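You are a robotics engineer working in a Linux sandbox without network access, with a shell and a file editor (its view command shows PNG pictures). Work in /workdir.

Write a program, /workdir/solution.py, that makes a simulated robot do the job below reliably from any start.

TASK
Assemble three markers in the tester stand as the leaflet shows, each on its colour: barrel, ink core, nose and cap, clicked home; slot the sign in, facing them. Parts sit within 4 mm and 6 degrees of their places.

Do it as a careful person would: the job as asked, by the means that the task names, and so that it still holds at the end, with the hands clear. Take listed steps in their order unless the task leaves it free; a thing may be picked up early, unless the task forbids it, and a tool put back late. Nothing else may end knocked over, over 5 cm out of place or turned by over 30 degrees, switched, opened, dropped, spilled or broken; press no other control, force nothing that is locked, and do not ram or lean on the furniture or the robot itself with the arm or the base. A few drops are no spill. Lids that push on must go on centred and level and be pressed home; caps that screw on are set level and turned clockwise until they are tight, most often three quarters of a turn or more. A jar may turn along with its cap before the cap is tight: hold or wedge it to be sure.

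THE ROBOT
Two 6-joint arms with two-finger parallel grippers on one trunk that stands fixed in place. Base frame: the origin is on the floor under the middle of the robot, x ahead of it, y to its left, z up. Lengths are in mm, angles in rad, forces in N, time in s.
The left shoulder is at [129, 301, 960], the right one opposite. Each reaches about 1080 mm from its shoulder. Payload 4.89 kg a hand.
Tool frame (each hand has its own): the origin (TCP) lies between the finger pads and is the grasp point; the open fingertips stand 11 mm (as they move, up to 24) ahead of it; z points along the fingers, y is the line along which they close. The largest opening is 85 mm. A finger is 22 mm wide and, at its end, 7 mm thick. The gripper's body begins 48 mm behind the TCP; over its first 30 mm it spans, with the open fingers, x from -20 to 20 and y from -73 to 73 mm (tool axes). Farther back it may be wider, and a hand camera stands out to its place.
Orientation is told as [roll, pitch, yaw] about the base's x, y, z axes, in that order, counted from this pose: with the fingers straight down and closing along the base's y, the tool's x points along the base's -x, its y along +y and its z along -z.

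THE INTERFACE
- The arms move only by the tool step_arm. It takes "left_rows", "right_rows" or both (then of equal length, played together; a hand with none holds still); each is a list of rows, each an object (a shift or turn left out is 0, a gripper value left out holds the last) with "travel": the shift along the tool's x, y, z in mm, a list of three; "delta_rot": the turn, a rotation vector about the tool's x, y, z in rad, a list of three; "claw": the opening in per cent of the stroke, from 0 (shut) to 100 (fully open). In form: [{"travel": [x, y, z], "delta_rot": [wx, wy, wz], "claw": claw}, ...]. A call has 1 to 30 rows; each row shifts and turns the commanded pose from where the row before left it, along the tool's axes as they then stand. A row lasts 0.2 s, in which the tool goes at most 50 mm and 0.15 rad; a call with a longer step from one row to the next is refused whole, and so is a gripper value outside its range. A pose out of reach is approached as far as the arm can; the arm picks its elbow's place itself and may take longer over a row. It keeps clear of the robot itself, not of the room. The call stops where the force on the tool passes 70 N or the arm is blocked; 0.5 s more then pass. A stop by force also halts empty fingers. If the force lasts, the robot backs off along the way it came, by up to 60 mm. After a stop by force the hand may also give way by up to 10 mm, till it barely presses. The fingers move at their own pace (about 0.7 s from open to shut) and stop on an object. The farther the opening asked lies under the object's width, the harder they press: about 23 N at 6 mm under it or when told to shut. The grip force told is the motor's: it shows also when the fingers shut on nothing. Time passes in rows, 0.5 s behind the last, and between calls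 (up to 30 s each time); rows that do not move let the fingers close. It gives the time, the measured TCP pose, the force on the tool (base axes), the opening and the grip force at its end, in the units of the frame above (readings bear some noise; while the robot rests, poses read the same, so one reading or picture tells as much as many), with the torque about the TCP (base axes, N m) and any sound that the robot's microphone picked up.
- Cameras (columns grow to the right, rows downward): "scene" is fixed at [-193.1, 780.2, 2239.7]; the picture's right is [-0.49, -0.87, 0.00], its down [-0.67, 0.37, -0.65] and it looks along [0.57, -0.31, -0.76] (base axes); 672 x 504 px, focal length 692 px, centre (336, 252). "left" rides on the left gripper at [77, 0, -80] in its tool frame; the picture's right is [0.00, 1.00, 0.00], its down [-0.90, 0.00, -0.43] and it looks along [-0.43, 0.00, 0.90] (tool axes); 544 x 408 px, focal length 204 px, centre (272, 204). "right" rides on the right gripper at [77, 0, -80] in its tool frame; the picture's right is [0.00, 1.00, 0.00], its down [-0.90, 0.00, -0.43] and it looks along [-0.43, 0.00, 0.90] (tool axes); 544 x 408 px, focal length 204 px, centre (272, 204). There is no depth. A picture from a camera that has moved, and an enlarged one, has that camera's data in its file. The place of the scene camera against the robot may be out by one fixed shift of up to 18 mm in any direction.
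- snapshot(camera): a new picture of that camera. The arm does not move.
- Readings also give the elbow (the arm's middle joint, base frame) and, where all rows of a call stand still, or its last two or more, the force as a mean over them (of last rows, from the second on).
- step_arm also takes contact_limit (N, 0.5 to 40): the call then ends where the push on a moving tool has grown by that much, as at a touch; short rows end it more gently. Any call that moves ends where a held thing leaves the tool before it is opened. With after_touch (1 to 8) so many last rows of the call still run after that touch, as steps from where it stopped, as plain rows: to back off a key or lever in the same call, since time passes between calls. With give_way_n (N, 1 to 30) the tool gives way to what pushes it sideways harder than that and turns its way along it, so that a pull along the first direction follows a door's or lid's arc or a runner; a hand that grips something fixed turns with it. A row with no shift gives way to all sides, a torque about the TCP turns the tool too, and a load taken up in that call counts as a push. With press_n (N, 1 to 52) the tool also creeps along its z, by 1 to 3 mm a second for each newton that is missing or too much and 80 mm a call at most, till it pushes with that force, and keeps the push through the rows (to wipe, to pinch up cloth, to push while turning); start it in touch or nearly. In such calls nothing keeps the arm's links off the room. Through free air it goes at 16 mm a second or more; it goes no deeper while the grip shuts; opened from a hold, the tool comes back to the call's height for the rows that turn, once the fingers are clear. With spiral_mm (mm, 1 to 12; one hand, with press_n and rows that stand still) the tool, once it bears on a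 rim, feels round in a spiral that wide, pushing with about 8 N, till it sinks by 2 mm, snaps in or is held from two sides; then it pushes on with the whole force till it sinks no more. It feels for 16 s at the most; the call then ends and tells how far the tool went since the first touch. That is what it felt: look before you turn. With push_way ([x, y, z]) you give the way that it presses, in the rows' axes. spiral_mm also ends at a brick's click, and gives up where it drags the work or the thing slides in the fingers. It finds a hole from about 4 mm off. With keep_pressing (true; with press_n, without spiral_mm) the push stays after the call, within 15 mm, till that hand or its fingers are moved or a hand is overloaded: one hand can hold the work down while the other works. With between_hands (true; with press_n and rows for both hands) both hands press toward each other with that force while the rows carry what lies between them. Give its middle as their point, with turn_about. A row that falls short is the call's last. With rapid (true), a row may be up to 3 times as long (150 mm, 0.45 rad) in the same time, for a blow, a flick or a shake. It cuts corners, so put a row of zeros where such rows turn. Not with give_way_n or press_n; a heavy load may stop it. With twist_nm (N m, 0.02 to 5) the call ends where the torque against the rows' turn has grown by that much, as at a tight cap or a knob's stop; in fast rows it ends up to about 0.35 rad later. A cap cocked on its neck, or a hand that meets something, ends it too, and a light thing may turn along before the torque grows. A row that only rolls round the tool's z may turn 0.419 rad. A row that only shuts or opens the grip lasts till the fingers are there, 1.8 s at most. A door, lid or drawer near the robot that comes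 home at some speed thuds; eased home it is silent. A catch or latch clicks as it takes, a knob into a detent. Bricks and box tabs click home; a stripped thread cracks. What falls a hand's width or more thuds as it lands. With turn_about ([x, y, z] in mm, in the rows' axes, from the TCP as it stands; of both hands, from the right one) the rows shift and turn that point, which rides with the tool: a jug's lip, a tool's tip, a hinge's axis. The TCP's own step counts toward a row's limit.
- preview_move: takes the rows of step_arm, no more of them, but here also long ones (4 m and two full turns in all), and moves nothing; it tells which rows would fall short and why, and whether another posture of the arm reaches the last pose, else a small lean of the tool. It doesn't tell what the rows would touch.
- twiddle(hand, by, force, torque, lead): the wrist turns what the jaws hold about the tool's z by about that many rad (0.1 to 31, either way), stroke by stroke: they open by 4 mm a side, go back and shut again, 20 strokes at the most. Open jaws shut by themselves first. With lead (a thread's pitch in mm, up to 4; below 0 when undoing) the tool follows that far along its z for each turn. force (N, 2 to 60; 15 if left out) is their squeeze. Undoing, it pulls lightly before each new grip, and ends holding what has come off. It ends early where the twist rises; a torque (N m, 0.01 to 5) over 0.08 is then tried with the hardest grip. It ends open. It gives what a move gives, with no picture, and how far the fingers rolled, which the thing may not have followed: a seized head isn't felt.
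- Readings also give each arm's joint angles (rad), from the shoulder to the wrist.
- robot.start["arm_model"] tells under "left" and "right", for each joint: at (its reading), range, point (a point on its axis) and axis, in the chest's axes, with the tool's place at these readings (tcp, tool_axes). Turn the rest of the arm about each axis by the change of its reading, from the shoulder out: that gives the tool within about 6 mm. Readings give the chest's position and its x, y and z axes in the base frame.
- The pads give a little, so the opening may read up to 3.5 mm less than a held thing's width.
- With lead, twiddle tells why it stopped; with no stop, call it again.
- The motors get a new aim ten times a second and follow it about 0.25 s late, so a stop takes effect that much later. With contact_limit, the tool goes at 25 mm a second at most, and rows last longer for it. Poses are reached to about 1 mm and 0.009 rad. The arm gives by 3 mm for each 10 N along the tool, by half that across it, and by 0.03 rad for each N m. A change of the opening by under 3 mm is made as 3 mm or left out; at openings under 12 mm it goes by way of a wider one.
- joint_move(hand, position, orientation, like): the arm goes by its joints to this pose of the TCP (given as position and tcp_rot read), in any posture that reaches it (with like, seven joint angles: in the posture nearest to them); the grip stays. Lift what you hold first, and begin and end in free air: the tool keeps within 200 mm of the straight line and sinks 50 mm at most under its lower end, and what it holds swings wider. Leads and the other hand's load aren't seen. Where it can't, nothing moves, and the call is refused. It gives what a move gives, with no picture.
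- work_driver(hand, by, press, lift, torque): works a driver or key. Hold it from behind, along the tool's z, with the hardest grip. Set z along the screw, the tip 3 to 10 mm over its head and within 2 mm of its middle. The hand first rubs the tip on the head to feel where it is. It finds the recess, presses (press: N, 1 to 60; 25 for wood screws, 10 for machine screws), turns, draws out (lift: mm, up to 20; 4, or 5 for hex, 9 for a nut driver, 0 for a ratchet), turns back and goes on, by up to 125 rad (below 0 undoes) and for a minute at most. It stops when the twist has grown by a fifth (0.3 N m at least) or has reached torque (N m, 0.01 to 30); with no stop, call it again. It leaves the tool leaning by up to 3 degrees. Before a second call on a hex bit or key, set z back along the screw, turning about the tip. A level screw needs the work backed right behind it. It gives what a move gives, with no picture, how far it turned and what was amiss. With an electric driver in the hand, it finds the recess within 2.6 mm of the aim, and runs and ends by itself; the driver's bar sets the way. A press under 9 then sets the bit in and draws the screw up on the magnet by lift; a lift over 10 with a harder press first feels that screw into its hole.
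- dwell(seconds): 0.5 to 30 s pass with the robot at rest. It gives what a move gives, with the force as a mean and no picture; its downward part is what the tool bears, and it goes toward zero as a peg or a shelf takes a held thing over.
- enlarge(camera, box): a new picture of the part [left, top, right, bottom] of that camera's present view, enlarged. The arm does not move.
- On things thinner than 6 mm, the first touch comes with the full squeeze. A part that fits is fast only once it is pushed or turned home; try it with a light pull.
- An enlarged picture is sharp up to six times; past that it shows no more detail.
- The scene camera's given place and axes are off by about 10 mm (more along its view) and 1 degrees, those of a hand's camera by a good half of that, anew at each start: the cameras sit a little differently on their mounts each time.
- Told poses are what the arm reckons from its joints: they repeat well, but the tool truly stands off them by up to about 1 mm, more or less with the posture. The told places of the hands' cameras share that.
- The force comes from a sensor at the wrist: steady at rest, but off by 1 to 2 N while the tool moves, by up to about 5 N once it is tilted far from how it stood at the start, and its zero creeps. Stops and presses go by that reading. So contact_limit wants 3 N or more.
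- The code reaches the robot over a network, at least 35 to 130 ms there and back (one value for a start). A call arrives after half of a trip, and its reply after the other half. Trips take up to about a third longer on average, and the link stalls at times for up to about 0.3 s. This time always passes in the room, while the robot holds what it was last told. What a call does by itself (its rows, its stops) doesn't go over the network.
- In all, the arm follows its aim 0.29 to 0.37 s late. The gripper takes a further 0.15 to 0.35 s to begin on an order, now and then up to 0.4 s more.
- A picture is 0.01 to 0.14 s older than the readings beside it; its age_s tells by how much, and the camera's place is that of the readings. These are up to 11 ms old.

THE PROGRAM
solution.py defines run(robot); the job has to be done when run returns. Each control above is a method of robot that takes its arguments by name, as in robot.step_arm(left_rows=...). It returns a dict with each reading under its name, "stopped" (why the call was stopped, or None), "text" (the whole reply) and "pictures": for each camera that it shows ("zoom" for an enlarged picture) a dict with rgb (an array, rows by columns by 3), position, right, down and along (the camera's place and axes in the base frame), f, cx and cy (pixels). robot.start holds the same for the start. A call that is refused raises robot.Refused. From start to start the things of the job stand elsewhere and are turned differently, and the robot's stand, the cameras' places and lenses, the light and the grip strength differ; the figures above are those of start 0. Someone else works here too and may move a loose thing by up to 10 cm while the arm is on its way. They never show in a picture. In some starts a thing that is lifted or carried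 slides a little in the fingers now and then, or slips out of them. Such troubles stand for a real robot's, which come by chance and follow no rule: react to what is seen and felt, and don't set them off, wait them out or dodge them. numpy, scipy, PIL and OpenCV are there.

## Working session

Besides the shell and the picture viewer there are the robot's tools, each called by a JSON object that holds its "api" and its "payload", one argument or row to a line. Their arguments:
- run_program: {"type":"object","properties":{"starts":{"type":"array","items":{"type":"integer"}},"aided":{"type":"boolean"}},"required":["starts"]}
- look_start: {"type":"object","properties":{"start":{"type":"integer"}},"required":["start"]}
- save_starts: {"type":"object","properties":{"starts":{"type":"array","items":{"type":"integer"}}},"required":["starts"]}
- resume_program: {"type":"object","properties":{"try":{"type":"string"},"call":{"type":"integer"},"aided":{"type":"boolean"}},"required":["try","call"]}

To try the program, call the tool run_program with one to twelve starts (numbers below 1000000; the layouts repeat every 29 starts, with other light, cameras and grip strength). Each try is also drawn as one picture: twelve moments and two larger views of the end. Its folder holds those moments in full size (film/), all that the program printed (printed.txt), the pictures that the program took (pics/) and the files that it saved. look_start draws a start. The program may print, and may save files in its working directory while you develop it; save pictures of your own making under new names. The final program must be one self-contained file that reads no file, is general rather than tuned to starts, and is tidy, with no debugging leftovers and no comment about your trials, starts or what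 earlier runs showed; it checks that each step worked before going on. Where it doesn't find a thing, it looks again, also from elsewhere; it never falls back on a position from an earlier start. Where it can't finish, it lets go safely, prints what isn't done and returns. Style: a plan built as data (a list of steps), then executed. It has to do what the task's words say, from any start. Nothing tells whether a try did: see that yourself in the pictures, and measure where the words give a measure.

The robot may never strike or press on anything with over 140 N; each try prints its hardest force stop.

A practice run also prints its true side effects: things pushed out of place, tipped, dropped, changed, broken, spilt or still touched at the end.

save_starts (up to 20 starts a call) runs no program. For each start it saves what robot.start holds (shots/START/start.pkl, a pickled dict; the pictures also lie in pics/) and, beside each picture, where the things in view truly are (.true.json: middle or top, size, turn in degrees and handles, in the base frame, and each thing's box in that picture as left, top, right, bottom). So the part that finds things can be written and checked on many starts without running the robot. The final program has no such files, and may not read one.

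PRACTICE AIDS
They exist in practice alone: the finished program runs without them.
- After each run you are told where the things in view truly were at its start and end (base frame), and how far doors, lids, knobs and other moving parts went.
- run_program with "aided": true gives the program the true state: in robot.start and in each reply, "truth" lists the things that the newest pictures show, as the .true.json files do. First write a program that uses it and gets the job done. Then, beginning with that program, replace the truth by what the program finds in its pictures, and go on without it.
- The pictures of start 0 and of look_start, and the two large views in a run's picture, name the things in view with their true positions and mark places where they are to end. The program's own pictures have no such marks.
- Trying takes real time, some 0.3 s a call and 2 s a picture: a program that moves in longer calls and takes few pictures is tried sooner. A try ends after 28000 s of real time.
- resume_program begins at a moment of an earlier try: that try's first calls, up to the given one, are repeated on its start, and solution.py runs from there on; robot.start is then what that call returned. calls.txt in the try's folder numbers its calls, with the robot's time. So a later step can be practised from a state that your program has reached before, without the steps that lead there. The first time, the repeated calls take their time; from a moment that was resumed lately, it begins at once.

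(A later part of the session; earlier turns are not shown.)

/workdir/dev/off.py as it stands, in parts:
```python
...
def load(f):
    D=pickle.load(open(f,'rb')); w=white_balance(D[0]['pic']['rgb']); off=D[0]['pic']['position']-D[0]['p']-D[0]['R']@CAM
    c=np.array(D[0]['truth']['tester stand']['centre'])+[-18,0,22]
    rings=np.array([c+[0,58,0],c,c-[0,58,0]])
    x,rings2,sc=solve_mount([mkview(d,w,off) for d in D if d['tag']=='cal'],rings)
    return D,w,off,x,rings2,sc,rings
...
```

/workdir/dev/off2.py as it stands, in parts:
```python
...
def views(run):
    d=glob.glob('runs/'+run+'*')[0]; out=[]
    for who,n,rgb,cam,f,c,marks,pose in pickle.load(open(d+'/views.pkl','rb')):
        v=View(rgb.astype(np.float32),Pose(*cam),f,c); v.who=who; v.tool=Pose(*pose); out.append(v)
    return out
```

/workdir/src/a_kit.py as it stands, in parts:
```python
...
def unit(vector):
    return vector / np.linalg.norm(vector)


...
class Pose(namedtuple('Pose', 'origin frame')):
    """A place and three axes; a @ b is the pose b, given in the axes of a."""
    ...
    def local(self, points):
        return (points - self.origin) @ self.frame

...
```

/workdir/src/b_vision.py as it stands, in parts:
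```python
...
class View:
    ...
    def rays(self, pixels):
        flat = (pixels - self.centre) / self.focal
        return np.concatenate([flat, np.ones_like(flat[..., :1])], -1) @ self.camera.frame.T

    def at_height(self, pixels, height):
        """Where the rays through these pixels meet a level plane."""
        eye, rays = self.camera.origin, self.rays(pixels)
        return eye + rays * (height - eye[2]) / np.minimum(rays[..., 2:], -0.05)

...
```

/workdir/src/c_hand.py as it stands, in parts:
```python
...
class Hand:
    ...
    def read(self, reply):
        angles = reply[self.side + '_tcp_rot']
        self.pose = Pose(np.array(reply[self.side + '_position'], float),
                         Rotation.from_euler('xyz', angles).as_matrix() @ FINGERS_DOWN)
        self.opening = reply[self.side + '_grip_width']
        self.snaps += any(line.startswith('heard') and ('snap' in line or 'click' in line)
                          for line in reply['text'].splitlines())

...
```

```bash
cd /workdir; sed -n 380,700p src/d_job.py; cat src/z_debug.py; cat dev/drop.py; cat dev/chk.py dev/rec.py dev/vm.py dev/off2.py dev/sub.py
```

```text
        """Pick a part up from wherever it has come to rest, and bring it upright to the stand."""
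        hand, misses = self.hand, 0
        for _ in range(10):
            pose = self.find_loose(part, colour, near)
            if part.reversible:
                pose = min(pose, end_over_end(part, pose), key=lambda p: np.linalg.norm(p.origin - near))
            near, grips = pose.origin, self.loose_grips(part, colour, pose)
            if misses >= min(len(grips), 3):
                self.shove(part, pose)
                misses = 0
                continue
            grip = grips[misses]
            self.come_over(grip.tool, grip.opening)
            if not (self.lies_as_seen(part, colour, pose) and self.close_on(part, grip.part, grip.tool)):
                hand.move(grip.tool.shifted(APPROACH * UP), step=10)
                misses += 1
            elif grip.direct:
                self.bring_to_clearing(self.stand.frame @ self.hold.frame.T)
                self.come_before(part, colour)
                return
            else:
                near, misses = self.lay_down(part), 0
        raise Trouble('the fingers do not get hold of it')

    # -------------------------------------------------------------- seating parts

    def check_held(self, width):
        if self.hand.opening < 0.6 * width:
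            raise Lost('it slipped out of the fingers')

    def let_go(self, opening):
        self.hold = None
        self.hand.grip(opening)

    def measure_hold(self, part, colour):
        """Bring the part's pose in the fingers up to date."""
        self.check_held(part.width)
        guess, pivot = self.hand.pose @ self.hold, part.waist * UP
        view = self.hand.look(guess.at([0 * UP, part.length * UP]), 22)

        def in_the_light(points):
            _, y, z = self.hold.at(points).T
            return (np.abs(y) < 0.4 * part.width) | (z > TIP_AHEAD - 6)

        pose, share = refine([view], colour, part.shape, guess, (3, 2, 3), (0.003, 0.02, 0), pivot,
                             in_the_light)
        if share < 0.7:
            for drop, tilt in product((0, 10), (-0.3, -0.1, 0.1, 0.3)):
                start = guess @ offset(z=pivot[2] - drop, turn=tilt * Y) @ offset(z=-pivot[2])
                other, other_share = refine([view], colour, part.shape, start, (8, 2, 10), (0.003, 0.2, 0),
                                            pivot, in_the_light, spans=(8, 4, 2, 1))
                if other_share > share + 0.1:
                    pose, share = other, other_share
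        self.hold = self.hand.pose.inverse() @ pose

    def foot_height(self):
        return self.hand.pose.at(self.hold.origin)[2] - self.level(0)

    def hover(self, part, colour):
        """Hold the part over its place and measure both; returns the point of entry."""
        for _ in range(3):
            tool = self.place(colour) @ offset(x=8, z=self.hover_height(part)) @ self.hold.inverse()
            self.hand.rise(tool.origin[2])
            self.hand.move(tool, step=self.pace(part))
            self.measure_hold(part, colour)
            target = self.measure_place(colour)
            if target:
                return Pose(target.at(part.entry * UP), self.stand.frame)
            self.find_stand_again()
            self.come_before(part, colour)
        raise Trouble('its place in the stand is not to be made out')

    def lower_in(self, part, entry):
        """Lower the part from a point of entry; returns whether it went all the way."""
        hand = self.hand
        hand.settle(entry.shifted(2.5 * UP) @ self.hold.inverse(), self.hold)
        tips = hand.pose.origin[2] - tip_drop(hand.pose.frame) - self.level(self.foot_height())
        goal = part.seat - 1.5 if part.click else max(part.seat - 1.5, part.entry + 2.5 - tips)
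        for force in (0, 8):
            if force:
                hand.press(force, rows=4)
            hand.feel(hand.pose.shifted(min(goal - self.foot_height(), -0.1) * UP))
            self.check_held(part.width)
            if self.foot_height() < goal + 5:
                return True
        return False

    def insert(self, part, colour):
        """Put the held part into its place, press it on if it clicks, and let it go."""
        snaps = self.hand.snaps
        for nudge in NUDGES:
            if self.lower_in(part, self.hover(part, colour) @ offset(*nudge)):
                break
        else:
            raise Trouble('it does not go into its place')
        if part.click and self.hand.snaps == snaps:
            self.hand.press(part.click)
        self.let_go(part.width + 20)

    def push_home(self, part, colour, excess, force):
        """Press with the fingertips on a part that sits too high in its place."""
        hand = self.hand
        foot = self.place(colour) @ offset(z=part.seat + excess)
        above, at_ledge = (foot @ Pose((height + TIP_AHEAD) * UP, FINGERS_DOWN)
                           for height in (part.length + 15, part.ledge + 4))
        hand.move(above, opening=part.width + 10)
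        hand.settle(above)
        if hand.feel(at_ledge):
            hand.grip(0)
            hand.press(force, rows=14)
            hand.grip(part.width + 20)
        hand.move(above, step=10)

    def excess(self, part, colour):
        """How far a slanting look shows the part over its seat, or None if it is not there."""
        hand = self.hand
        before = [p for p in self.fitted[colour] if p is not part]
        shape, top = station(before + [part]), part.seat + part.length
        hand.rise(self.level(max(top, part.entry + part.length - 20) + 20 + TIP_AHEAD))
        hand.move(self.place(colour) @ Pose(np.array([-40, 0, top + 20 + TIP_AHEAD]), FINGERS_DOWN),
                  opening=STROKE)
        view = hand.look(self.place(colour).at([0 * UP, top * UP]), 28)
        below, _ = refine([view], colour, shape, self.place(colour), (3, 3, 0),
                          using=lambda p: (35 < p[:, 2]) & (p[:, 2] < 47) if before else p[:, 2] < 0.015)
        for raised in (0, 8, 16) if part.click else (0,):
            pose, share = refine([view], colour, shape, below @ offset(z=raised), (0.05, 1, 10),
                                 using=lambda p: p[:, 2] > max(part.entry + 3, top - 15), spans=(5, 2, 1))
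            excess = pose.origin[2] - below.origin[2]
            if share > 0.7 and excess > -3.5:
                return excess
        return None

    def is_home(self, part, colour, snaps):
        """Whether the part is in its place, after pushing it on if it has not yet clicked."""
        for force in (part.click + 4, part.click + 12, None):
            excess = self.excess(part, colour)
            if excess is None or not part.click:
                return excess is not None and excess < 3.5
            if excess < 3.5 and self.hand.snaps > snaps:
                return True
            if force:
                self.push_home(part, colour, excess, force)
        raise Trouble('it does not click home')

    def fit(self, part, colour):
        """Fetch one part and seat it in the place of its colour."""
        hand, near = self.hand, None
        if colour == COLOURS[0]:
            self.overviews = []
        for _ in range(12):
            try:
                if near is not None or not self.fetch_stored(part, colour):
                    self.fetch_loose(part, colour, self.stand.at((CLEARING, 0, BOARD)) if near is None else near)
                snaps = hand.snaps
                self.insert(part, colour)
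            except Lost as trouble:
                print(f'The {colour} {part.name}: {trouble}.')
                snaps = hand.snaps
                self.let_go(part.width + 20)
            near = self.at_level(hand.pose, BOARD).origin
            if np.hypot(*self.place(colour).local(near)[:2]) < 40 and self.is_home(part, colour, snaps):
                self.fitted[colour].append(part)
                return
        raise Trouble('it does not stay in its place')

    # -------------------------------------------------------------- the sign

    def measure_sign(self, guess):
        """The sign's pose from two views of its yellow panel, or None."""
        middle, views = guess.at((0, -SIGN_WIDTH / 2, 90)), []
        for swing in (0.45, -0.45):
            frame = guess.frame @ turned(swing * UP) @ turned(-0.55 * Y) @ FINGERS_DOWN
            self.travel(self.hand.reachable(self.hand.aimed(middle, frame, 320, rise=0.25)), STROKE)
            views.append(self.hand.look(middle, 85))
        pose, share = refine(views, 'yellow', SIGN_PANEL, guess, (10, 10, 1), (0.01, 0.1, 0.1),
                             guess.local(middle), spans=(12, 6, 3, 1))
        return pose if share > 0.7 else None

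    def find_sign(self):
        frames = [self.stand.frame @ turned(yaw * UP) for yaw in (0, -0.4, 0.4)]
        for view in self.look_round(self.stand.at((50, 200, 20))):
            matches = search(view, 'yellow', SIGN_PANEL, self.level(SIGN_STORED), frames, (0, 0.05, 0.3))
            pose = matches and matches[0][0] > 0.55 and self.measure_sign(matches[0][1])
            if pose:
                return pose
        raise Trouble('the sign is not to be seen')

    def slot(self):
        """The left end of the slot."""
        return self.stand @ offset(SLOT_BEHIND, SLOT_LENGTH / 2)

    def take_sign(self):
        """Take the sign by its upper left corner, with the tool slanting to suit the reach."""
        hand = self.hand
        pose = self.find_sign()
        grips = [Pose(np.array([0, -20, SIGN_HEIGHT - 35.0]), turned(-slant * X) @ frame_of(-UP, X))
                 for slant in np.arange(0.1, 0.45, 0.05)]
        grip = min(grips, key=lambda g: max(hand.stretch(pose @ offset(z=30) @ g),
                                            hand.stretch(self.slot() @ offset(turn=-0.02 * Y) @ g)))
        hand.move(pose @ offset(-40, -70, 80) @ grip, opening=34)
        hand.move(pose @ offset(0, -70, 75) @ grip)
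        if not hand.feel(pose @ grip, limit=5, step=5):
            raise Trouble('the fingers do not get round the sign')
        hand.settle(pose @ grip, tolerance=0.4)
        hand.grip(0)
        held = hand.pose.inverse() @ pose
        self.hold = Pose(held.origin * [1, 0, 1], frame_of(held.frame[:, 2] * [1, 0, 1], held.frame[:, 1] * [1, 0, 1]))
        self.taken_at = hand.pose
        self.check_held(SIGN_THICKNESS)
        hand.move(hand.pose.shifted(30 * pose.frame[:, 2]), step=8)

    def hover_sign(self):
        """Hold the sign before the slot and measure both; returns the slot's left end."""
        hand = self.hand
        hand.move(self.slot() @ offset(-9, -3, 12, turn=-0.04 * Y) @ self.hold.inverse(), step=25)
        self.check_held(SIGN_THICKNESS)
        view = hand.look(self.slot().at((-4, -8, 0)), 30)
        slot, share = refine([view], 'black', SLOT, self.slot(), (3, 3, 0), using=lambda p: p[:, 1] > -20,
                             spans=(3, 1.5, 1))
        sign, sides = refine([view], 'white', SIGN, hand.pose @ self.hold, (2, 0, 0), spans=(3, 1),
                         using=lambda p: (p[:, 1] > -0.1) & (p[:, 2] > 1) & (p[:, 2] < 30))
        sign, end = refine([view], 'white', SIGN, sign, (0, 20, 0), spans=(12, 2),
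                         using=lambda p: (p[:, 1] > -0.1) & (p[:, 2] < 0.1))
        self.hold = hand.pose.inverse() @ sign
        return slot

    def lower_sign(self, slot):
        """Dip the left corner into the slot, draw it to the end, level the sign and sink it."""
        hand = self.hand

        def tool(inside, height, roll):
            return slot @ offset(0, -inside, height, turn=(-roll, -0.02, 0)) @ self.hold.inverse()

        hand.settle(tool(2.5, 2, 0.05), self.hold, tolerance=0.25)
        way = [(2.5, -4, 0.05), (0.2, -4, 0.05), (0.2, -6, 0), (0.4, -SLOT_DEPTH - 1.5, 0)]
        for inside, height, roll in way:
            hand.feel(tool(inside, height, roll), limit=4, step=2, about=self.hold)
            self.check_held(SIGN_THICKNESS)
            if self.foot_height() > height + (4 if height < -10 else 2):
                return False
        return True

    def slot_sign(self):
        hand = self.hand
        self.take_sign()
        lifted = hand.pose @ self.hold
        hand.move(self.at_level(lifted @ offset(-5, -35), 14) @ self.hold.inverse(), step=15)
        for nudge in SIGN_NUDGES:
            if self.lower_sign(self.hover_sign() @ offset(nudge)):
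                break
            hand.move(hand.pose.shifted((8 - self.foot_height()) * UP), step=5)
        else:
            raise Trouble('it does not go into the slot')
        hand.grip(25)
        self.hold = None
        hand.move(hand.reachable(hand.pose @ offset(z=-30)), step=15)
        hand.move(hand.reachable(hand.pose.shifted(45 * UP)), step=15)

    # -------------------------------------------------------------- the end

    def put_down(self):
        """Set what is held down where it was taken, and open the fingers."""
        hand = self.hand
        height = max(self.level(CRUISE), self.taken_at.origin[2])
        hand.move(hand.reachable(hand.pose.shifted(max(height - hand.pose.origin[2], 0) * UP)))
        hand.move(hand.reachable(self.taken_at.shifted((height - self.taken_at.origin[2]) * UP)))
        hand.feel(self.taken_at, step=5)
        self.let_go(hand.opening + 20)

    def withdraw(self):
        hand = self.hand
        if self.stand is not None:
            hand.move(hand.reachable(self.at_level(hand.pose, LOOKOUT)))
            back = Pose(self.stand.at((-250, 0, LOOKOUT)), self.stand.frame @ FINGERS_DOWN)
            hand.move(hand.reachable(back), opening=STROKE)


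Step = namedtuple('Step', 'what action arguments', defaults=((),))

PLAN = [
    Step('park the right hand', Job.park),
    Step('find the stand', Job.find_stand),
    Step('calibrate the camera on the rings', Job.calibrate),
    *(Step(f'fit the {colour} {part.name}', Job.fit, (part, colour))
      for part in PARTS for colour in COLOURS),
    Step('slot the sign in', Job.slot_sign),
]


def run(robot):
    job = Job(robot)
    for number, step in enumerate(PLAN):
        try:
            step.action(job, *step.arguments)
        except (Trouble, robot.Refused) as trouble:
            print(f'Could not {step.what}: {trouble}.')
            print('Not done: ' + '; '.join(later.what for later in PLAN[number:]) + '.')
            break
    else:
        print('All steps done.')
    try:
        if job.hold:
            job.put_down()
        job.withdraw()
    except (Trouble, robot.Refused) as trouble:
        print(f'Could not clear the hand: {trouble}.')


# ================= debug wrapper (development only) =================
import functools, pickle, sys, time
np.set_printoptions(precision=2, suppress=True, linewidth=200)
_LOG=open('log.txt','w',buffering=1); _VIEWS=[]; _T=[0]; _N=[0]; _TRUTH={}
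def _log(*a): print('%6.1f #%d'%(_T[0],_N[0]),*a,file=_LOG)
_read=Hand.read
def _r(self,reply):
    _read(self,reply); _T[0]=reply['time_s']; self.F=np.array(reply[self.side+'_wrist_force']); self.gf=reply[self.side+'_grip_force']
    ex=[l[:220] for l in reply['text'].split('\n') if not l.startswith(('time_s','left_','right_','chest','left joints','right joints')) and 'changed by as much' not in l and l.strip()]
    if ex and reply['time_s']>0: _log('   TEXT',ex)
Hand.read=_r
_refine=refine
def refine(views,colour,shape,start,*a,**k):
    pose,share=_refine(views,colour,shape,start,*a,**k); who=sys._getframe(1).f_code.co_name
    if who not in('search','solve_mount','search_loose'):
        _log('    refine',who,colour,'d',start.local(pose.origin),'deg',np.degrees(turn_between(start.frame,pose.frame)),'share %.2f'%share,'at',pose.origin)
        for v in views:
            if hasattr(v,'marks'): v.marks.append((who,v.project(border(v,shape,pose)[0])))
    return pose,share
_look=Hand.look
def _l(self,*a,**k):
    v=_look(self,*a,**k); v.marks=[]; v.who=sys._getframe(1).f_code.co_name; v.n=len(_VIEWS); _VIEWS.append((v.who,_N[0],np.clip(v.rgb,0,255).astype('uint8'),tuple(v.camera),v.focal,v.centre,v.marks,tuple(self.pose))); _log('   look',v.n,v.who); return v
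Hand.look=_l
def _wrap(cls,name,after):
    f=getattr(cls,name)
    @functools.wraps(f)
    def g(self,*a,**k):
        r=f(self,*a,**k); _log('  ',name,after(self,r,*a,**k)); return r
    setattr(cls,name,g)
_wrap(Hand,'feel',lambda s,r,p,*a,**k:'%s err %s F %s w %.1f'%(r,s.pose.origin-p.origin,s.F,s.opening))
_wrap(Hand,'press',lambda s,r,f,*a,**k:'%s z %.1f F %s snaps %d'%(f,s.pose.origin[2],s.F,s.snaps))
_wrap(Hand,'grip',lambda s,r,o:'%s w %.1f f %.1f'%(o,s.opening,s.gf))
_wrap(Hand,'settle',lambda s,r,p,about=offset(),**k:'err %s deg %s stretch %.0f'%(s.pose.at(about.origin)-p.at(about.origin),np.degrees(turn_between(p.frame,s.pose.frame)),s.stretch(p)))
_wrap(Job,'lower_in',lambda s,r,part,e:'%s %s foot %.1f'%(part.name,r,s.foot_height()))
_wrap(Job,'lower_sign',lambda s,r,e:'%s foot %.1f'%(r,s.foot_height()))
_wrap(Job,'loose_grips',lambda s,r,part,c,p:'%s n %d axis %s at %s '%(part.name,len(r),p.frame[:,2],p.at(part.length/2*UP))+(('direct %s toolz %s'%(r[0].direct,r[0].tool.frame[:,2])) if r else ''))
_wrap(Job,'shove',lambda s,r,*a:'done')
_wrap(Job,'close_on',lambda s,r,*a:r)
_wrap(Job,'excess',lambda s,r,part,c:'%s %s %s'%(c,part.name,r))
_wrap(Job,'take',lambda s,r,part,c,p:'%s %s %s'%(c,part.name,r))
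_wrap(Job,'spot_part',lambda s,r,v,part,c:'%s %s view %d %s'%(c,part.name,v.n,[p.origin.round().tolist() for p in r]))
_wrap(Job,'spot_stand',lambda s,r,v,h:'%s %s'%(r,s.stand.origin if r else h))
_solve=solve_mount
def solve_mount(*a):
    r=_solve(*a); _log('mount',r[0].origin,np.degrees(turn_between(np.eye(3),r[0].frame)),'stand',r[1].origin,np.degrees(turn_between(np.eye(3),r[1].frame)),'scatter %.2f'%r[2]); return r
_sl=search_loose
def search_loose(views,colour,shape,cells):
    near=sys._getframe(1).f_locals['point']; t=time.time(); r=_sl(views,colour,shape,cells); _log('    search_loose near',near.round(),'%.1fs'%(time.time()-t),[('%.2f'%m,p.frame[:,2].round(2).tolist()) for m,p in r[:4]])
    for v in views:
        if r: v.marks.append(('l',v.project(border(v,shape,r[0][1])[0])))
        v.marks.append(('truth',np.zeros((0,2)))); _EXTRA[v.n]=(colour,[p.name for p in PARTS if p.shape is shape][0],near,dict(_TRUTH))
    return r
_EXTRA={}
class _Robot:
    def __init__(s,r): s._r=r; s.start=r.start; s.Refused=r.Refused
    def __getattr__(s,n):
        f=getattr(s._r,n)
        def g(**k):
            _N[0]+=1; r=f(**k)
            for t in r.get('truth',[]):
                o=_TRUTH.get(t['name'])
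                if o and np.abs(np.array(o['centre'])-t['centre']).max()>1.5: _log('      TRUTH',t['name'],t['centre'],t['tilt'],t['yaw'])
                _TRUTH[t['name']]=t
            return r
        return g
_run=run
def run(robot):
    try: _run(_Robot(robot))
    finally: pickle.dump(_VIEWS,open('views.pkl','wb')); pickle.dump(_EXTRA,open('extra.pkl','wb'))

# ---- dev: drop parts on purpose ----
import random
_rng=random.Random(int(time.time()*1000)); _JOB=[None]; _DROP=[None]; _BAD=set()
_fit=Job.fit
def _f(self,part,colour):
    if colour in _BAD: return
    _JOB[0]=self; _DROP[0]=_rng.uniform(40,480); _log('=== FIT',colour,part.name,'drop after %.0f'%_DROP[0])
    try: _fit(self,part,colour)
    except Trouble as e:
        _log('=== FAILED',colour,part.name,e); print('FAILED',colour,part.name,e)
        _BAD.add(colour)
        if self.hold: self.put_down()
        self.hand.rise(self.level(CRUISE))
_play=Hand.play
def _p(self,rows,**o):
    j=_JOB[0]
    if j and j.hold and _DROP[0] is not None and not o:
        for i,r in enumerate(rows):
            _DROP[0]-=np.linalg.norm(r.get('travel',[0,0,0]))
            if _DROP[0]<0:
                _DROP[0]=None; k=max(i-1,0); rows=[dict(r) for r in rows[:i+3]]; rows[k].setdefault('travel',[0,0,0]); rows[k]['claw']=70
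                try: _play(self,rows+[{'travel':[0,0,0]}]*2)
                except Lost: pass
                _log('=== DROPPED at',self.pose.origin); raise Lost('dropped on purpose')
    return _play(self,rows,**o)
Hand.play=_p
PLAN=[s._replace(action=_f) if s.action is _fit else s for s in PLAN[:-1]]
import sys,glob,re
for d in sorted(glob.glob('runs/'+sys.argv[1]+'*')):
    L=open(d+'/log.txt').read().splitlines() if glob.glob(d+'/log.txt') else []
    P=open(d+'/printed.txt').read().strip().replace('\n',' | ')[:400]
    print('==',d,L[-1][:14] if L else '',P)
    for l in L:
        if re.search(r'False|left the tool|thud|slid|slip|blocked|force on',l) and 'feel False' not in l: print('   ',l[:230])
import sys,glob,re
for d in sorted(glob.glob('runs/'+sys.argv[1]+'*')):
    print('==',d); out=[]; last={}; want=False
    for l in open(d+'/log.txt'):
        n=l.split()[1]
        m=re.search(r'TRUTH (.*?) \[(.*?)\] (\S+)',l)
        if m: last[m[1].split()[0]+m[1].split()[-1]]='[%s] t%s'%(m[2].replace('.0','').replace(' ',''),m[3])
        m=re.search(r'=== FIT (\w+) .*?(\w+) drop',l)
        if m: 
            if out: print(' '.join(out))
            cur=m[1]+m[2]; out=[n+' '+cur+':']
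        if 'DROPPED' in l: out.append('DROP'+re.sub(r'\.\d*|\s+(?=[\s\]])','',l[l.index('['):].strip())); want=True
        if 'left the tool' in l and not want: out.append('(left)')
        if 'search_loose' in l:
            m=re.search(r"\[\('(.*?)'",l); out.append('s'+(m[1] if m else '-'))
        if 'loose_grips' in l:
            m=re.search(r'n (\d+) axis \[(.*?)\] at \[(.*?)\]( direct (\w))?',l); out.append('T%s axis z%.2f at %s n%s %s'%(last.get(cur),float(m[2].split()[2]),[round(float(v)) for v in m[3].split()],m[1],m[5])); want=False
        if re.search(r'(close_on|lower_in \w+( core)?) False',l): out.append(n+':'+l.split()[2]+'!')
        if 'force on the tool' in l or 'blocked' in l: out.append(n+':FORCE')
        m=re.search(r'excess \w+ .*?(None|-?\d+\.\d)\d*$',l.strip())
        if m and 'refine' not in l: out.append('ex'+m[1])
        if 'shove done' in l: out.append('SHOVE')
        if 'refine lies_as_seen' in l: out.append('l'+re.search(r'share (\S+)',l)[1])
        if 'press' in l and 'TEXT' not in l: out.append('P')
        if 'FAILED' in l: out.append(n+' '+l[l.index('FAILED'):].strip()+' T%s'%last.get(cur))
    print(' '.join(out))
import pickle,sys,numpy as np,cv2,glob
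sys.path.insert(0,'dev'); from show import mont
cols,w=int(sys.argv[1]),int(sys.argv[2]); ims=[]
for a in sys.argv[3:]:
    r,ix,*m=a.split(':'); V=pickle.load(open(glob.glob('runs/'+r+'*')[0]+'/views.pkl','rb')); N=len(V)
    for i in eval('['+ix+']'):
        who,n,rgb,cam,f,c,marks,pose=V[i]; im=np.clip(rgb*1.3,0,255).astype('uint8')
        for k,(mm,px) in enumerate(eval('marks'+(m[0].replace(';',':') if m else ''))):
            for u,v in px: im[int(round(v)),int(round(u))]=[(255,255,0),(255,0,255),(0,255,255)][k%3]
        cv2.putText(im,'%d %s #%d'%(i%N,who,n),(3,18),0,0.6,(255,255,0),1); ims.append(im)
cv2.imwrite('v/a.png',mont(ims,cols,w,w*3//4)[...,::-1])
import pickle,glob,sys,time
for f in ('a_kit','b_vision','c_hand','d_job'): exec(open('src/%s.py'%f).read())
sys.path.insert(0,'dev'); from show import mont
np.set_printoptions(precision=2, suppress=True, linewidth=170)
def views(run):
    d=glob.glob('runs/'+run+'*')[0]; out=[]
    for who,n,rgb,cam,f,c,marks,pose in pickle.load(open(d+'/views.pkl','rb')):
        v=View(rgb.astype(np.float32),Pose(*cam),f,c); v.who=who; v.tool=Pose(*pose); out.append(v)
    return out
def sub(p,*pairs):
    s=open(p).read()
    for a,b in pairs:
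        assert s.count(a)==1,(p,a,s.count(a)); s=s.replace(a,b)
    open(p,'w').write(s)
def between(p,a,b,new):
    s=open(p).read(); i=s.index(a); j=s.index(b,i); open(p,'w').write(s[:i]+new+s[j:])
```

```bash
cd /workdir; python dev/rec.py 019; ls runs | tail -20
```

```text
== runs/019_start12
#18 redbarrel: DROP[779 338 865] s0.87 T[848,401,759] t90 axis z0.00 at [848, 401, 760] n2 F l0.90 l0.44 #42:close_on! s0.75 T[848,401,759] t90 axis z0.01 at [848, 401, 759] n2 F l0.94 l0.44 #54:close_on! s0.77 T[848,401,759] t90 axis z0.00 at [848, 401, 760] n2 F SHOVE s0.75 T[846,402,759] t90 axis z0.01 at [846, 402, 759] n3 F l0.90 l0.45 #78:close_on! s0.76 T[846,402,759] t90 axis z0.01 at [847, 402, 759] n3 F l0.94 l0.44 #90:close_on! s0.77 T[846,402,759] t90 axis z0.00 at [846, 402, 760] n3 F l0.85 l0.36 #102:close_on! s0.76 T[846,402,759] t90 axis z0.01 at [847, 402, 759] n1 F SHOVE s0.78 T[844,402,759] t90 axis z-0.00 at [844, 402, 759] n3 F l0.90 l0.46 #126:close_on! s0.75 T[844,402,759] t90 axis z0.01 at [844, 402, 759] n3 F l0.94 l0.46 #138:close_on! s0.78 T[844,402,759] t90 axis z0.00 at [844, 402, 759] n3 F l0.86 l0.37 #150:close_on! #151 FAILED red barrel the fingers do not get hold of it T[844,402,759] t90
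#152 greenbarrel: DROP[779 370 866] s0.68 T[757,386,792] t0 axis z1.00 at [757, 386, 792] n124 T l0.91 l0.36 ex0.1
#188 bluebarrel: DROP[766 396 866] s0.92 T[713,366,760] t90 axis z-0.01 at [712, 366, 760] n30 F l0.99 l0.41 s0.93 T[723,272,760] t90 axis z-0.00 at [723, 272, 759] n30 T l1.00 l0.38 ex0.2
#247 greencore: DROP[777 315 884] s0.83 T[776,347,796] t0 axis z1.00 at [776, 347, 795] n111 T l0.95 l0.95 ex0.6
#291 bluecore: DROP[772 379 883] s0.82 T[753,408,796] t0 axis z1.00 at [753, 408, 796] n125 T l0.91 l0.91 ex-0.0
#333 greennose: DROP[851 250 923] exNone s0.93 T[792,241,758] t103 axis z-0.23 at [792, 242, 758] n6 F l0.96 l0.10 s0.93 T[728,263,758] t103 axis z-0.24 at [728, 264, 758] n27 T l1.00 l0.15 P ex-0.6
#399 bluenose: DROP[843 191 891] ex0.7 P ex-0.4
#428 greencap: DROP[835 249 961] exNone s0.75 T[804,249,770] t0 axis z1.00 at [804, 249, 770] n0 None SHOVE s0.81 T[806,291,770] t0 axis z1.00 at [806, 292, 770] n0 None #462 FAILED green cap it lies where the fingers cannot get at it T[806,291,770] t0
#462 bluecap: DROP[777 192 927] s0.85 T[780,192,770] t0 axis z1.00 at [779, 192, 770] n60 T l0.98 l0.99 P ex-0.5
== runs/019_start15
#18 redbarrel: DROP[843 358 878] exNone s0.40 s0.31 s0.21 s- s0.29 s0.32 s0.11 s0.31 s- s0.14 s0.28 s0.06 s0.16 s0.36 s0.16 #122 FAILED red barrel it is nowhere to be seen T[832,358,827] t19
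#122 greenbarrel: DROP[843 300 878] exNone s0.37 s0.08 s0.95 T[725,300,760] t90 axis z0.00 at [725, 300, 760] n18 T l0.99 l0.38 ex0.1
#176 bluebarrel: DROP[777 242 930] s0.83 T[777,241,792] t0 axis z1.00 at [777, 241, 792] n123 T l1.00 l0.42 ex0.3
#213 greencore: DROP[833 299 984] exNone s0.62 T[810,300,796] t0 axis z1.00 at [810, 300, 796] n19 T l0.59 l0.59 ex-0.5
#254 bluecore: DROP[778 281 884] s0.94 T[778,313,796] t0 axis z1.00 at [778, 313, 796] n120 T l1.00 l1.00 ex0.0
#295 greennose: DROP[836 299 923] exNone s0.77 T[801,302,771] t0 axis z1.00 at [801, 302, 771] n5 T l0.72 l0.24 P P ex-0.5
#339 bluenose: DROP[778 241 858] s0.89 T[779,241,771] t0 axis z1.00 at [778, 241, 772] n70 T l0.99 l0.07 P ex-0.4
#385 greencap: DROP[779 299 893] s0.79 T[781,301,770] t0 axis z1.00 at [781, 300, 769] n64 T l0.97 l0.99 P ex-0.4
#424 bluecap: DROP[778 180 824] s0.90 T[768,129,770] t0 axis z1.00 at [768, 129, 770] n99 T l0.00 l0.00 s0.93 T[858,150,770] t0 axis z-1.00 at [858, 150, 767] n11 F l0.92 l1.00 s0.83 T[729,290,760] t90 axis z-0.01 at [728, 290, 760] n33 T l0.89 l0.80 P ex-0.4
== runs/019_start21
#17 redbarrel: DROP[872 308 929] exNone s0.29 s0.77 T[840,308,792] t0 axis z1.00 at [841, 308, 791] n105 T l0.93 l0.45 ex0.1
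#63 greenbarrel: DROP[901 249 929] exNone s0.25 s0.43 s0.84 T[809,251,760] t90 axis z-0.02 at [809, 251, 759] n14 F l1.00 l0.34 s0.82 T[782,274,760] t90 axis z0.01 at [782, 273, 759] n33 T l0.99 l0.36 ex0.2
#134 bluebarrel: DROP[828 321 864] s0.75 T[830,367,792] t0 axis z1.00 at [830, 367, 792] n109 T l0.93 l0.39 ex0.5
#172 redcore: DROP[828 360 883] s0.81 T[825,388,796] t0 axis z1.00 at [825, 388, 795] n110 T l1.00 l1.00 ex-1.3
#211 greencore: DROP[828 361 884] s0.76 T[834,390,796] t0 axis z1.00 at [834, 390, 795] n102 T l0.90 l0.90 ex-1.0
#247 bluecore: DROP[826 359 883] s0.90 T[826,372,796] t0 axis z1.00 at [826, 372, 795] n88 T l1.00 l1.00 ex-1.0
#285 rednose: DROP[825 276 811] s0.88 T[827,224,771] t0 axis z1.00 at [827, 224, 771] n75 T l1.00 l0.12 P #324:lower_in! P #335:lower_in! P ex-0.9
#347 greennose: DROP[829 249 810] s0.94 T[840,246,758] t103 axis z-0.24 at [840, 246, 757] n6 F l1.00 l0.08 s0.90 T[780,266,758] t103 axis z-0.27 at [780, 266, 757] n27 T l1.00 l0.15 P #404:lower_in! P #412:lower_in! P #420:lower_in! P #428:lower_in! P #436:lower_in! P #444:lower_in! P ex-0.9
#457 bluenose: DROP[872 192 922] exNone s0.87 T[852,192,771] t0 axis z1.00 at [852, 192, 771] n1 F l0.72 l0.24 #488:close_on! s0.89 T[850,193,771] t0 axis z1.00 at [850, 193, 771] n6 T l0.71 l0.14 P ex-0.8
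#517 redcap: DROP[830 308 873] s0.95 T[830,302,770] t0 axis z1.00 at [830, 302, 769] n65 T l0.98 l1.00 P ex-0.8
#562 greencap: DROP[825 249 859] s0.86 T[829,227,770] t0 axis z1.00 at [829, 227, 769] n68 T l0.89 l0.85 P ex-0.9
#600 bluecap: DROP[830 192 824] s0.97 T[831,137,770] t0 axis z-1.00 at [831, 136, 767] n19 F l0.74 l0.81 s0.84 T[788,259,760] t90 axis z0.03 at [788, 259, 760] n34 T l0.83 l0.72 P ex-0.5
014_start15
014_start16
015_start11
015_start13
015_start16
015_start17
015_start18
015_start19
015_start20
015_start21
015_start22
015_start23
016_start14
016_start19
017_start14
017_start19
018_start14
019_start12
019_start15
019_start21
```

```bash
cd /workdir; grep -v "refine\|look " runs/019_start12/log.txt | sed -n 1,110p | cut -c1-220
```

```text
   7.8 #4    spot_stand True [839.79 244.98 799.93]
  29.2 #18 mount [5.92 1.22 8.78] [ 0.14 -0.13  0.11] stand [843.93 250.1  793.24] [0.   0.   0.01] scatter 0.23
  29.2 #18 === FIT red barrel drop after 119
  34.5 #21    spot_part red barrel view 8 [[819.0, 450.0, 754.0]]
  41.2 #26    feel True err [ 0.19  0.04 -0.05] F [ 0.2 -0.1  0.3] w 41.1
  42.6 #27    settle err [0.09 0.24 0.15] deg [-0.26  0.22  0.02] stretch 659
  44.1 #28    grip 0 w 20.7 f 35.6
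  44.1 #28    close_on True
  44.1 #28    take red barrel True
  44.1 #29       TRUTH red marker barrel [820.0, 451.0, 826.0] 0 -90.0
  46.0 #30       TRUTH red marker barrel [848.0, 401.0, 759.0] 90 64.0
  48.7 #30 === DROPPED at [779.3 338.7 865.9]
  50.1 #31    grip 41 w 40.8 f 0.1
  59.0 #38     search_loose near [827. 307. 759.] 0.9s [('0.87', [0.9, -0.44, 0.0]), ('0.87', [0.9, -0.44, 0.0]), ('0.87', [0.9, -0.44, 0.0]), ('0.87', [0.9, -0.44, 0.0])]
  59.0 #38    loose_grips barrel n 2 axis [ 0.9  -0.44  0.  ] at [848.2  401.17 760.18] direct False toolz [ 0.34 -0.16 -0.93]
  67.4 #42    feel False err [-0.07  0.08 16.59] F [-0.6  0.4  2.5] w 33.3
  67.4 #42    close_on False
  78.7 #50     search_loose near [827. 411. 759.] 0.9s [('0.75', [0.9, -0.44, 0.01]), ('0.75', [0.9, -0.44, 0.01]), ('0.75', [0.9, -0.44, 0.01]), ('0.75', [0.9, -0.44, 0.01])]
  78.7 #50    loose_grips barrel n 2 axis [ 0.9  -0.44  0.01] at [848.3  401.36 759.42] direct False toolz [ 0.34 -0.16 -0.93]
  87.3 #54    feel False err [-0.99  0.67 11.38] F [-1.1  1.1  3. ] w 27.3
  87.3 #54    close_on False
  98.5 #62     search_loose near [827. 412. 759.] 1.0s [('0.77', [0.9, -0.44, 0.0]), ('0.76', [0.9, -0.44, 0.0]), ('0.76', [0.9, -0.44, 0.0]), ('0.76', [0.9, -0.44, 0.0])]
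  98.5 #62    loose_grips barrel n 2 axis [ 0.9  -0.44  0.  ] at [848.19 401.27 759.89] direct False toolz [ 0.34 -0.16 -0.93]
 108.1 #65    feel True err [-0.77  0.39  0.47] F [ 0.   2.2 -0.1] w 0.0
 108.1 #66       TRUTH red marker barrel [846.0, 402.0, 759.0] 90 65.0
 109.3 #66    feel False err [58.75 -7.62  0.47] F [0.6 2.7 0.2] w 0.0
 111.6 #67    shove done
 121.9 #74     search_loose near [825. 412. 759.] 1.0s [('0.75', [0.9, -0.43, 0.01]), ('0.75', [0.9, -0.43, 0.01]), ('0.75', [0.9, -0.43, 0.01]), ('0.75', [0.9, -0.43, 0.01])]
 121.9 #74    loose_grips barrel n 3 axis [ 0.9  -0.43  0.01] at [846.4  401.83 759.17] direct False toolz [ 0.34 -0.16 -0.93]
 130.3 #78    feel False err [-0.32 -0.05 17.39] F [ 0.  -0.3  0.6] w 33.3
 130.3 #78    close_on False
 141.7 #86     search_loose near [825. 412. 759.] 0.9s [('0.76', [0.91, -0.42, 0.01]), ('0.76', [0.91, -0.42, 0.01]), ('0.75', [0.91, -0.42, 0.01]), ('0.75', [0.91, -0.42, 0.01])]
 141.7 #86    loose_grips barrel n 3 axis [ 0.91 -0.42  0.01] at [846.59 401.66 759.26] direct False toolz [ 0.34 -0.16 -0.93]
 150.5 #90    feel False err [ 1.22  0.34 11.68] F [-0.9  1.2  2.9] w 27.3
 150.5 #90    close_on False
 161.5 #98     search_loose near [825. 412. 759.] 0.9s [('0.77', [0.91, -0.42, 0.0]), ('0.76', [0.91, -0.42, 0.0]), ('0.76', [0.91, -0.42, 0.0]), ('0.76', [0.91, -0.42, 0.0])]
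 161.5 #98    loose_grips barrel n 3 axis [ 0.91 -0.42  0.  ] at [846.36 401.98 759.5 ] direct False toolz [ 0.34 -0.16 -0.93]
 169.7 #102    feel False err [-0.14 -0.09 12.49] F [ 0.  -0.9  0.3] w 26.7
 169.7 #102    close_on False
 180.9 #110     search_loose near [825. 412. 759.] 0.9s [('0.76', [0.91, -0.43, 0.01]), ('0.76', [0.91, -0.43, 0.01]), ('0.76', [0.91, -0.43, 0.01]), ('0.76', [0.91, -0.42, 0.01])]
 180.9 #110    loose_grips barrel n 1 axis [ 0.91 -0.43  0.01] at [846.56 401.97 758.93] direct False toolz [ 0.34 -0.16 -0.93]
 190.6 #113    feel True err [-0.28 -0.8   0.37] F [-0.5  2.7  0.3] w 0.0
 190.6 #114       TRUTH red marker barrel [844.0, 402.0, 759.0] 90 65.0
 192.0 #114    feel False err [56.53 -6.92  1.67] F [-0.9  2.3  1.4] w 0.0
 194.3 #115    shove done
 204.4 #122     search_loose near [822. 412. 759.] 1.0s [('0.78', [0.91, -0.42, -0.0]), ('0.78', [0.91, -0.42, -0.0]), ('0.78', [0.91, -0.42, -0.0]), ('0.77', [0.91, -0.42, -0.0])]
 204.4 #122    loose_grips barrel n 3 axis [ 0.91 -0.42 -0.  ] at [843.64 402.3  759.46] direct False toolz [ 0.34 -0.15 -0.93]
 212.6 #126    feel False err [-0.21  0.04 13.29] F [-0.3  0.   1. ] w 33.6
 212.6 #126    close_on False
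 223.7 #134     search_loose near [822. 412. 759.] 1.0s [('0.75', [0.91, -0.42, 0.01]), ('0.75', [0.91, -0.42, 0.01]), ('0.75', [0.91, -0.42, 0.01]), ('0.75', [0.91, -0.42, 0.01])]
 223.7 #134    loose_grips barrel n 3 axis [ 0.91 -0.42  0.01] at [843.83 402.25 759.11] direct False toolz [ 0.34 -0.16 -0.93]
 232.3 #138    feel False err [ 0.38 -0.32 10.88] F [-1.   0.9  1.6] w 27.3
 232.3 #138    close_on False
 243.3 #146     search_loose near [822. 412. 759.] 0.6s [('0.78', [0.91, -0.42, 0.0]), ('0.78', [0.91, -0.42, 0.0]), ('0.78', [0.91, -0.42, 0.0]), ('0.77', [0.91, -0.42, 0.0])]
 243.3 #146    loose_grips barrel n 3 axis [ 0.91 -0.42  0.  ] at [843.57 402.14 759.24] direct False toolz [ 0.34 -0.16 -0.93]
 251.3 #150    feel False err [-0.32  1.47 11.09] F [ 0.  -0.6  2.3] w 27.3
 251.3 #150    close_on False
 253.3 #151 === FAILED red barrel the fingers do not get hold of it
 255.6 #152 === FIT green barrel drop after 123
 255.6 #152    spot_part green barrel view 45 [[669.0, 450.0, 754.0]]
 262.5 #157    feel True err [ 0.66 -0.46  0.24] F [0.1 0.5 0.4] w 41.1
 265.1 #159    settle err [-0.64 -0.26  0.24] deg [-0.23 -0.04 -0.1 ] stretch 510
 266.7 #160    grip 0 w 20.7 f 35.7
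 266.7 #160    close_on True
 266.7 #160    take green barrel True
 266.7 #161       TRUTH green marker barrel [670.0, 450.0, 827.0] 0 -90.0
 268.6 #162       TRUTH green marker barrel [757.0, 386.0, 792.0] 0 -90.0
 271.5 #162 === DROPPED at [779.2 370.  866.1]
 272.8 #163    grip 41 w 40.8 f 0.1
 281.5 #170     search_loose near [755. 386. 759.] 0.6s [('0.68', [0.0, 0.0, 1.0]), ('0.68', [0.0, 0.0, 1.0]), ('0.68', [0.0, 0.0, 1.0]), ('0.25', [0.25, -0.43, -0.87])]
 281.5 #170    loose_grips barrel n 124 axis [0. 0. 1.] at [756.67 385.81 792.06] direct True toolz [-0. -0. -1.]
 289.5 #174    feel True err [-0.24 -0.62 -0.16] F [0.  0.3 0.6] w 32.7
 290.8 #175    settle err [ 0.46 -0.12 -0.06] deg [-0.03 -0.27 -0.21] stretch 596
 292.4 #176    grip 0 w 20.7 f 35.7
 292.4 #176    close_on True
 292.4 #177       TRUTH green marker barrel [757.0, 386.0, 817.0] 0 -90.0
 294.1 #178       TRUTH green marker barrel [727.0, 250.0, 944.0] 0 -90.0
 297.8 #179       TRUTH green marker barrel [780.0, 250.0, 892.0] 1 -90.0
 299.9 #180       TRUTH green marker barrel [851.0, 250.0, 891.0] 0 -90.0
 302.0 #183       TRUTH green marker barrel [843.0, 250.0, 838.0] 0 -90.0
 304.2 #183    settle err [-0.12  0.26  0.2 ] deg [ 0.05  0.27 -0.16] stretch 707
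 304.2 #184       TRUTH green marker barrel [843.0, 250.0, 806.0] 0 -90.0
 307.6 #184    feel False err [ 0.1 -0.1  1.6] F [0.7 0.3 1. ] w 20.7
 307.6 #184    lower_in barrel True foot -29.9
 309.1 #185    grip 41 w 40.8 f 0.1
 312.3 #188    excess green barrel 0.17276330741299262
 312.3 #188 === FIT blue barrel drop after 45
 312.3 #188    spot_part blue barrel view 51 [[744.0, 450.0, 754.0]]
 321.2 #194    feel True err [ 0.29 -0.53 -0.02] F [0.3 0.7 0.9] w 41.1
 326.5 #198    settle err [0.09 0.57 0.08] deg [-0.13  0.06  0.3 ] stretch 584
 328.2 #199    grip 0 w 20.7 f 35.0
 328.2 #199    close_on True
 328.2 #199    take blue barrel True
 328.2 #200       TRUTH blue marker barrel [745.0, 450.0, 826.0] 1 -90.0
 330.1 #201       TRUTH blue marker barrel [736.0, 375.0, 760.0] 90 21.0
 332.0 #201 === DROPPED at [766.5 396.1 866. ]
 332.0 #202       TRUTH blue marker barrel [713.0, 366.0, 760.0] 90 -159.0
 333.4 #202    grip 41 w 40.8 f 0.0
 342.1 #209     search_loose near [704. 387. 759.] 0.6s [('0.92', [0.36, -0.93, -0.01]), ('0.92', [0.36, -0.93, -0.01]), ('0.92', [0.36, -0.93, -0.01]), ('0.28', [0.42, -0.24, -0.88])]
 342.1 #209    loose_grips barrel n 30 axis [ 0.36 -0.93 -0.01] at [712.4  365.68 759.62] direct False toolz [-0.    0.01 -1.  ]
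 351.3 #213    feel True err [-0.08  0.43 -0.36] F [0.9 0.4 1. ] w 33.3
 354.0 #215    settle err [ 0.22  0.23 -0.16] deg [-0.    0.14  0.05] stretch 556
 355.3 #216    grip 0 w 20.7 f 36.1
 355.3 #216    close_on True
 355.3 #217       TRUTH blue marker barrel [713.0, 366.0, 784.0] 90 -159.0
 357.0 #218       TRUTH blue marker barrel [727.0, 272.0, 847.0] 89 -180.0
 360.1 #219       TRUTH blue marker barrel [727.0, 274.0, 778.0] 89 -180.0
 362.1 #220       TRUTH blue marker barrel [727.0, 273.0, 760.0] 89 180.0
 364.4 #220    feel False err [ 0.23 -0.45  4.86] F [0.6 0.3 1.6] w 20.4
 364.4 #221       TRUTH blue marker barrel [723.0, 272.0, 760.0] 90 179.0
```

```bash
cd /workdir; grep "look " runs/019_start12/log.txt | sed -n 8,22p; python dev/vm.py 2 544 "019_start12:11,12,13,14"
```

```text
  29.2 #18    look 7 calibrate
  34.5 #21    look 8 overview
  36.8 #23    look 9 take
  38.6 #25    look 10 take
  54.1 #34    look 11 overview
  56.5 #36    look 12 measure_loose
  59.0 #38    look 13 measure_loose
  64.7 #41    look 14 lies_as_seen
  74.0 #46    look 15 overview
  76.2 #48    look 16 measure_loose
  78.7 #50    look 17 measure_loose
  84.4 #53    look 18 lies_as_seen
  93.6 #58    look 19 overview
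  95.9 #60    look 20 measure_loose
  98.5 #62    look 21 measure_loose
```

View /workdir/v/a.png

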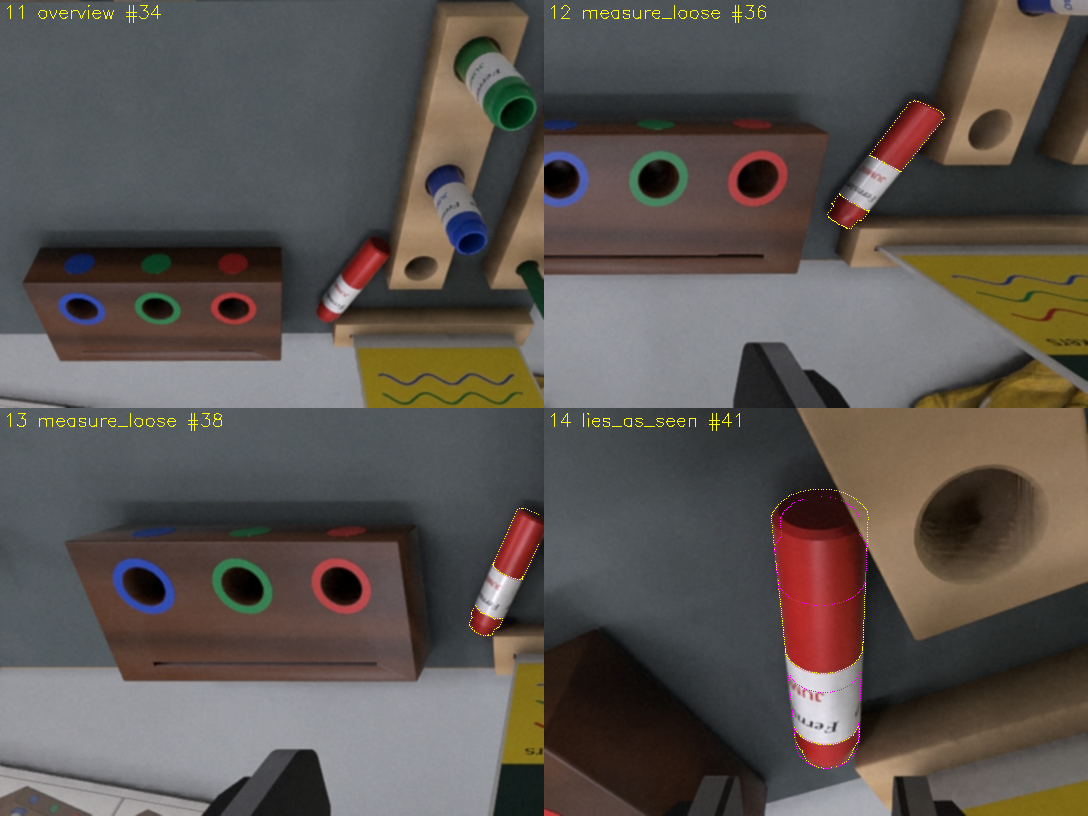

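```bash
cd /workdir; ls shots | head -40; python - <<'E'
import json,glob
for s in ('0','1','5'):
    f=sorted(glob.glob('shots/%s/**/*scene*.true.json'%s,recursive=True))
    if not f: continue
    d=json.load(open(f[0]))
    T=d if isinstance(d,list) else d.get('things',d)
    print(s)
    for t in T: print('  ',{k:v for k,v in t.items() if k not in('box',)})
    break
E
```

```text
0
1
10
11
12
13
14
15
16
17
18
19
2
20
21
22
23
24
25
26
27
28
3
4
5
6
7
8
9
0
   {'name': 'red marker barrel', 'centre': [820.0, 500.0, 796.0], 'size': [21.0, 21.0, 86.0], 'yaw': -90.0, 'tilt': 0, 'foot_top_z': [753.0, 839.0]}
   {'name': 'red ink core', 'centre': [745.0, 580.0, 800.0], 'size': [12.0, 12.0, 94.0], 'yaw': -90.0, 'tilt': 0, 'foot_top_z': [753.0, 847.0]}
   {'name': 'green marker barrel', 'centre': [670.0, 500.0, 796.0], 'size': [21.0, 21.0, 86.0], 'yaw': -90.0, 'tilt': 0, 'foot_top_z': [753.0, 839.0]}
   {'name': 'green ink core', 'centre': [820.0, 580.0, 800.0], 'size': [12.0, 12.0, 94.0], 'yaw': -90.0, 'tilt': 0, 'foot_top_z': [753.0, 847.0]}
   {'name': 'blue marker barrel', 'centre': [745.0, 500.0, 796.0], 'size': [21.0, 21.0, 86.0], 'yaw': -90.0, 'tilt': 0, 'foot_top_z': [753.0, 839.0]}
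   {'name': 'blue ink core', 'centre': [670.0, 580.0, 800.0], 'size': [12.0, 12.0, 94.0], 'yaw': -90.0, 'tilt': 0, 'foot_top_z': [753.0, 847.0]}
   {'name': 'tester sign', 'centre': [896.0, 527.0, 844.0], 'size': [140.0, 3.0, 182.0], 'yaw': -90.0, 'tilt': 4, 'foot_top_z': [753.0, 935.0]}
   {'name': 'red marker nose', 'centre': [820.0, 100.0, 783.0], 'size': [21.0, 21.0, 44.0], 'yaw': -90.0, 'tilt': 0, 'foot_top_z': [761.0, 805.0]}
   {'name': 'red jumbo cap', 'centre': [670.0, 20.0, 782.0], 'size': [22.0, 22.0, 42.0], 'yaw': -90.0, 'tilt': 0, 'foot_top_z': [761.0, 803.0]}
   {'name': 'green marker nose', 'centre': [745.0, 100.0, 783.0], 'size': [21.0, 21.0, 44.0], 'yaw': -90.0, 'tilt': 0, 'foot_top_z': [761.0, 805.0]}
   {'name': 'green jumbo cap', 'centre': [820.0, 20.0, 782.0], 'size': [22.0, 22.0, 42.0], 'yaw': -90.0, 'tilt': 0, 'foot_top_z': [761.0, 803.0]}
   {'name': 'blue marker nose', 'centre': [670.0, 100.0, 783.0], 'size': [21.0, 21.0, 44.0], 'yaw': -90.0, 'tilt': 0, 'foot_top_z': [761.0, 805.0]}
   {'name': 'blue jumbo cap', 'centre': [745.0, 20.0, 782.0], 'size': [22.0, 22.0, 42.0], 'yaw': -90.0, 'tilt': 0, 'foot_top_z': [761.0, 803.0]}
```

View /workdir/start0/pics/000_scene.png

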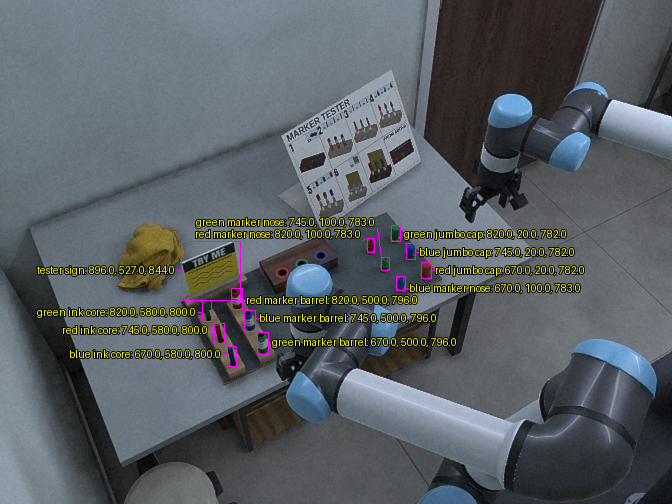

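```bash
cd /workdir; cat > dev/t1.py <<'E'
exec(open('dev/off2.py').read())
V=views('019_start12')
st=Pose(np.array([843.93,250.1,793.24]),np.eye(3))
def tri(pairs):
    A=np.zeros((3,3));b=np.zeros(3)
    for v,p in pairs:
        r=unit(v.rays(np.array(p,float))); M=np.eye(3)-np.outer(r,r); A+=M; b+=M@v.camera.origin
    return st.local(np.linalg.solve(A,b))
print(tri([(V[12],(306,265)),(V[13],(502,263))]))
print(tri([(V[12],(306,233)),(V[13],(503,229)),(V[14],(316,361))]))
for h in (770,775,780):
    print(h,[st.local(V[11].at_height(np.array(p,float),h)) for p in [(338,347),(340,324),(532,322),(526,347)]])
E
python dev/t1.py
```

```text
[ 73.76 146.11 -28.84]
[ 49.38 143.4  -29.57]
770 [array([ 73.01, 146.58, -23.24]), array([ 42.52, 145.62, -23.24]), array([ 40.64, 308.85, -23.24]), array([ 73.67, 315.32, -23.24])]
775 [array([ 67.05, 145.6 , -18.24]), array([ 37.08, 144.66, -18.24]), array([ 35.23, 305.11, -18.24]), array([ 67.69, 311.47, -18.24])]
780 [array([ 61.08, 144.63, -13.24]), array([ 31.63, 143.7 , -13.24]), array([ 29.82, 301.38, -13.24]), array([ 61.72, 307.63, -13.24])]
```

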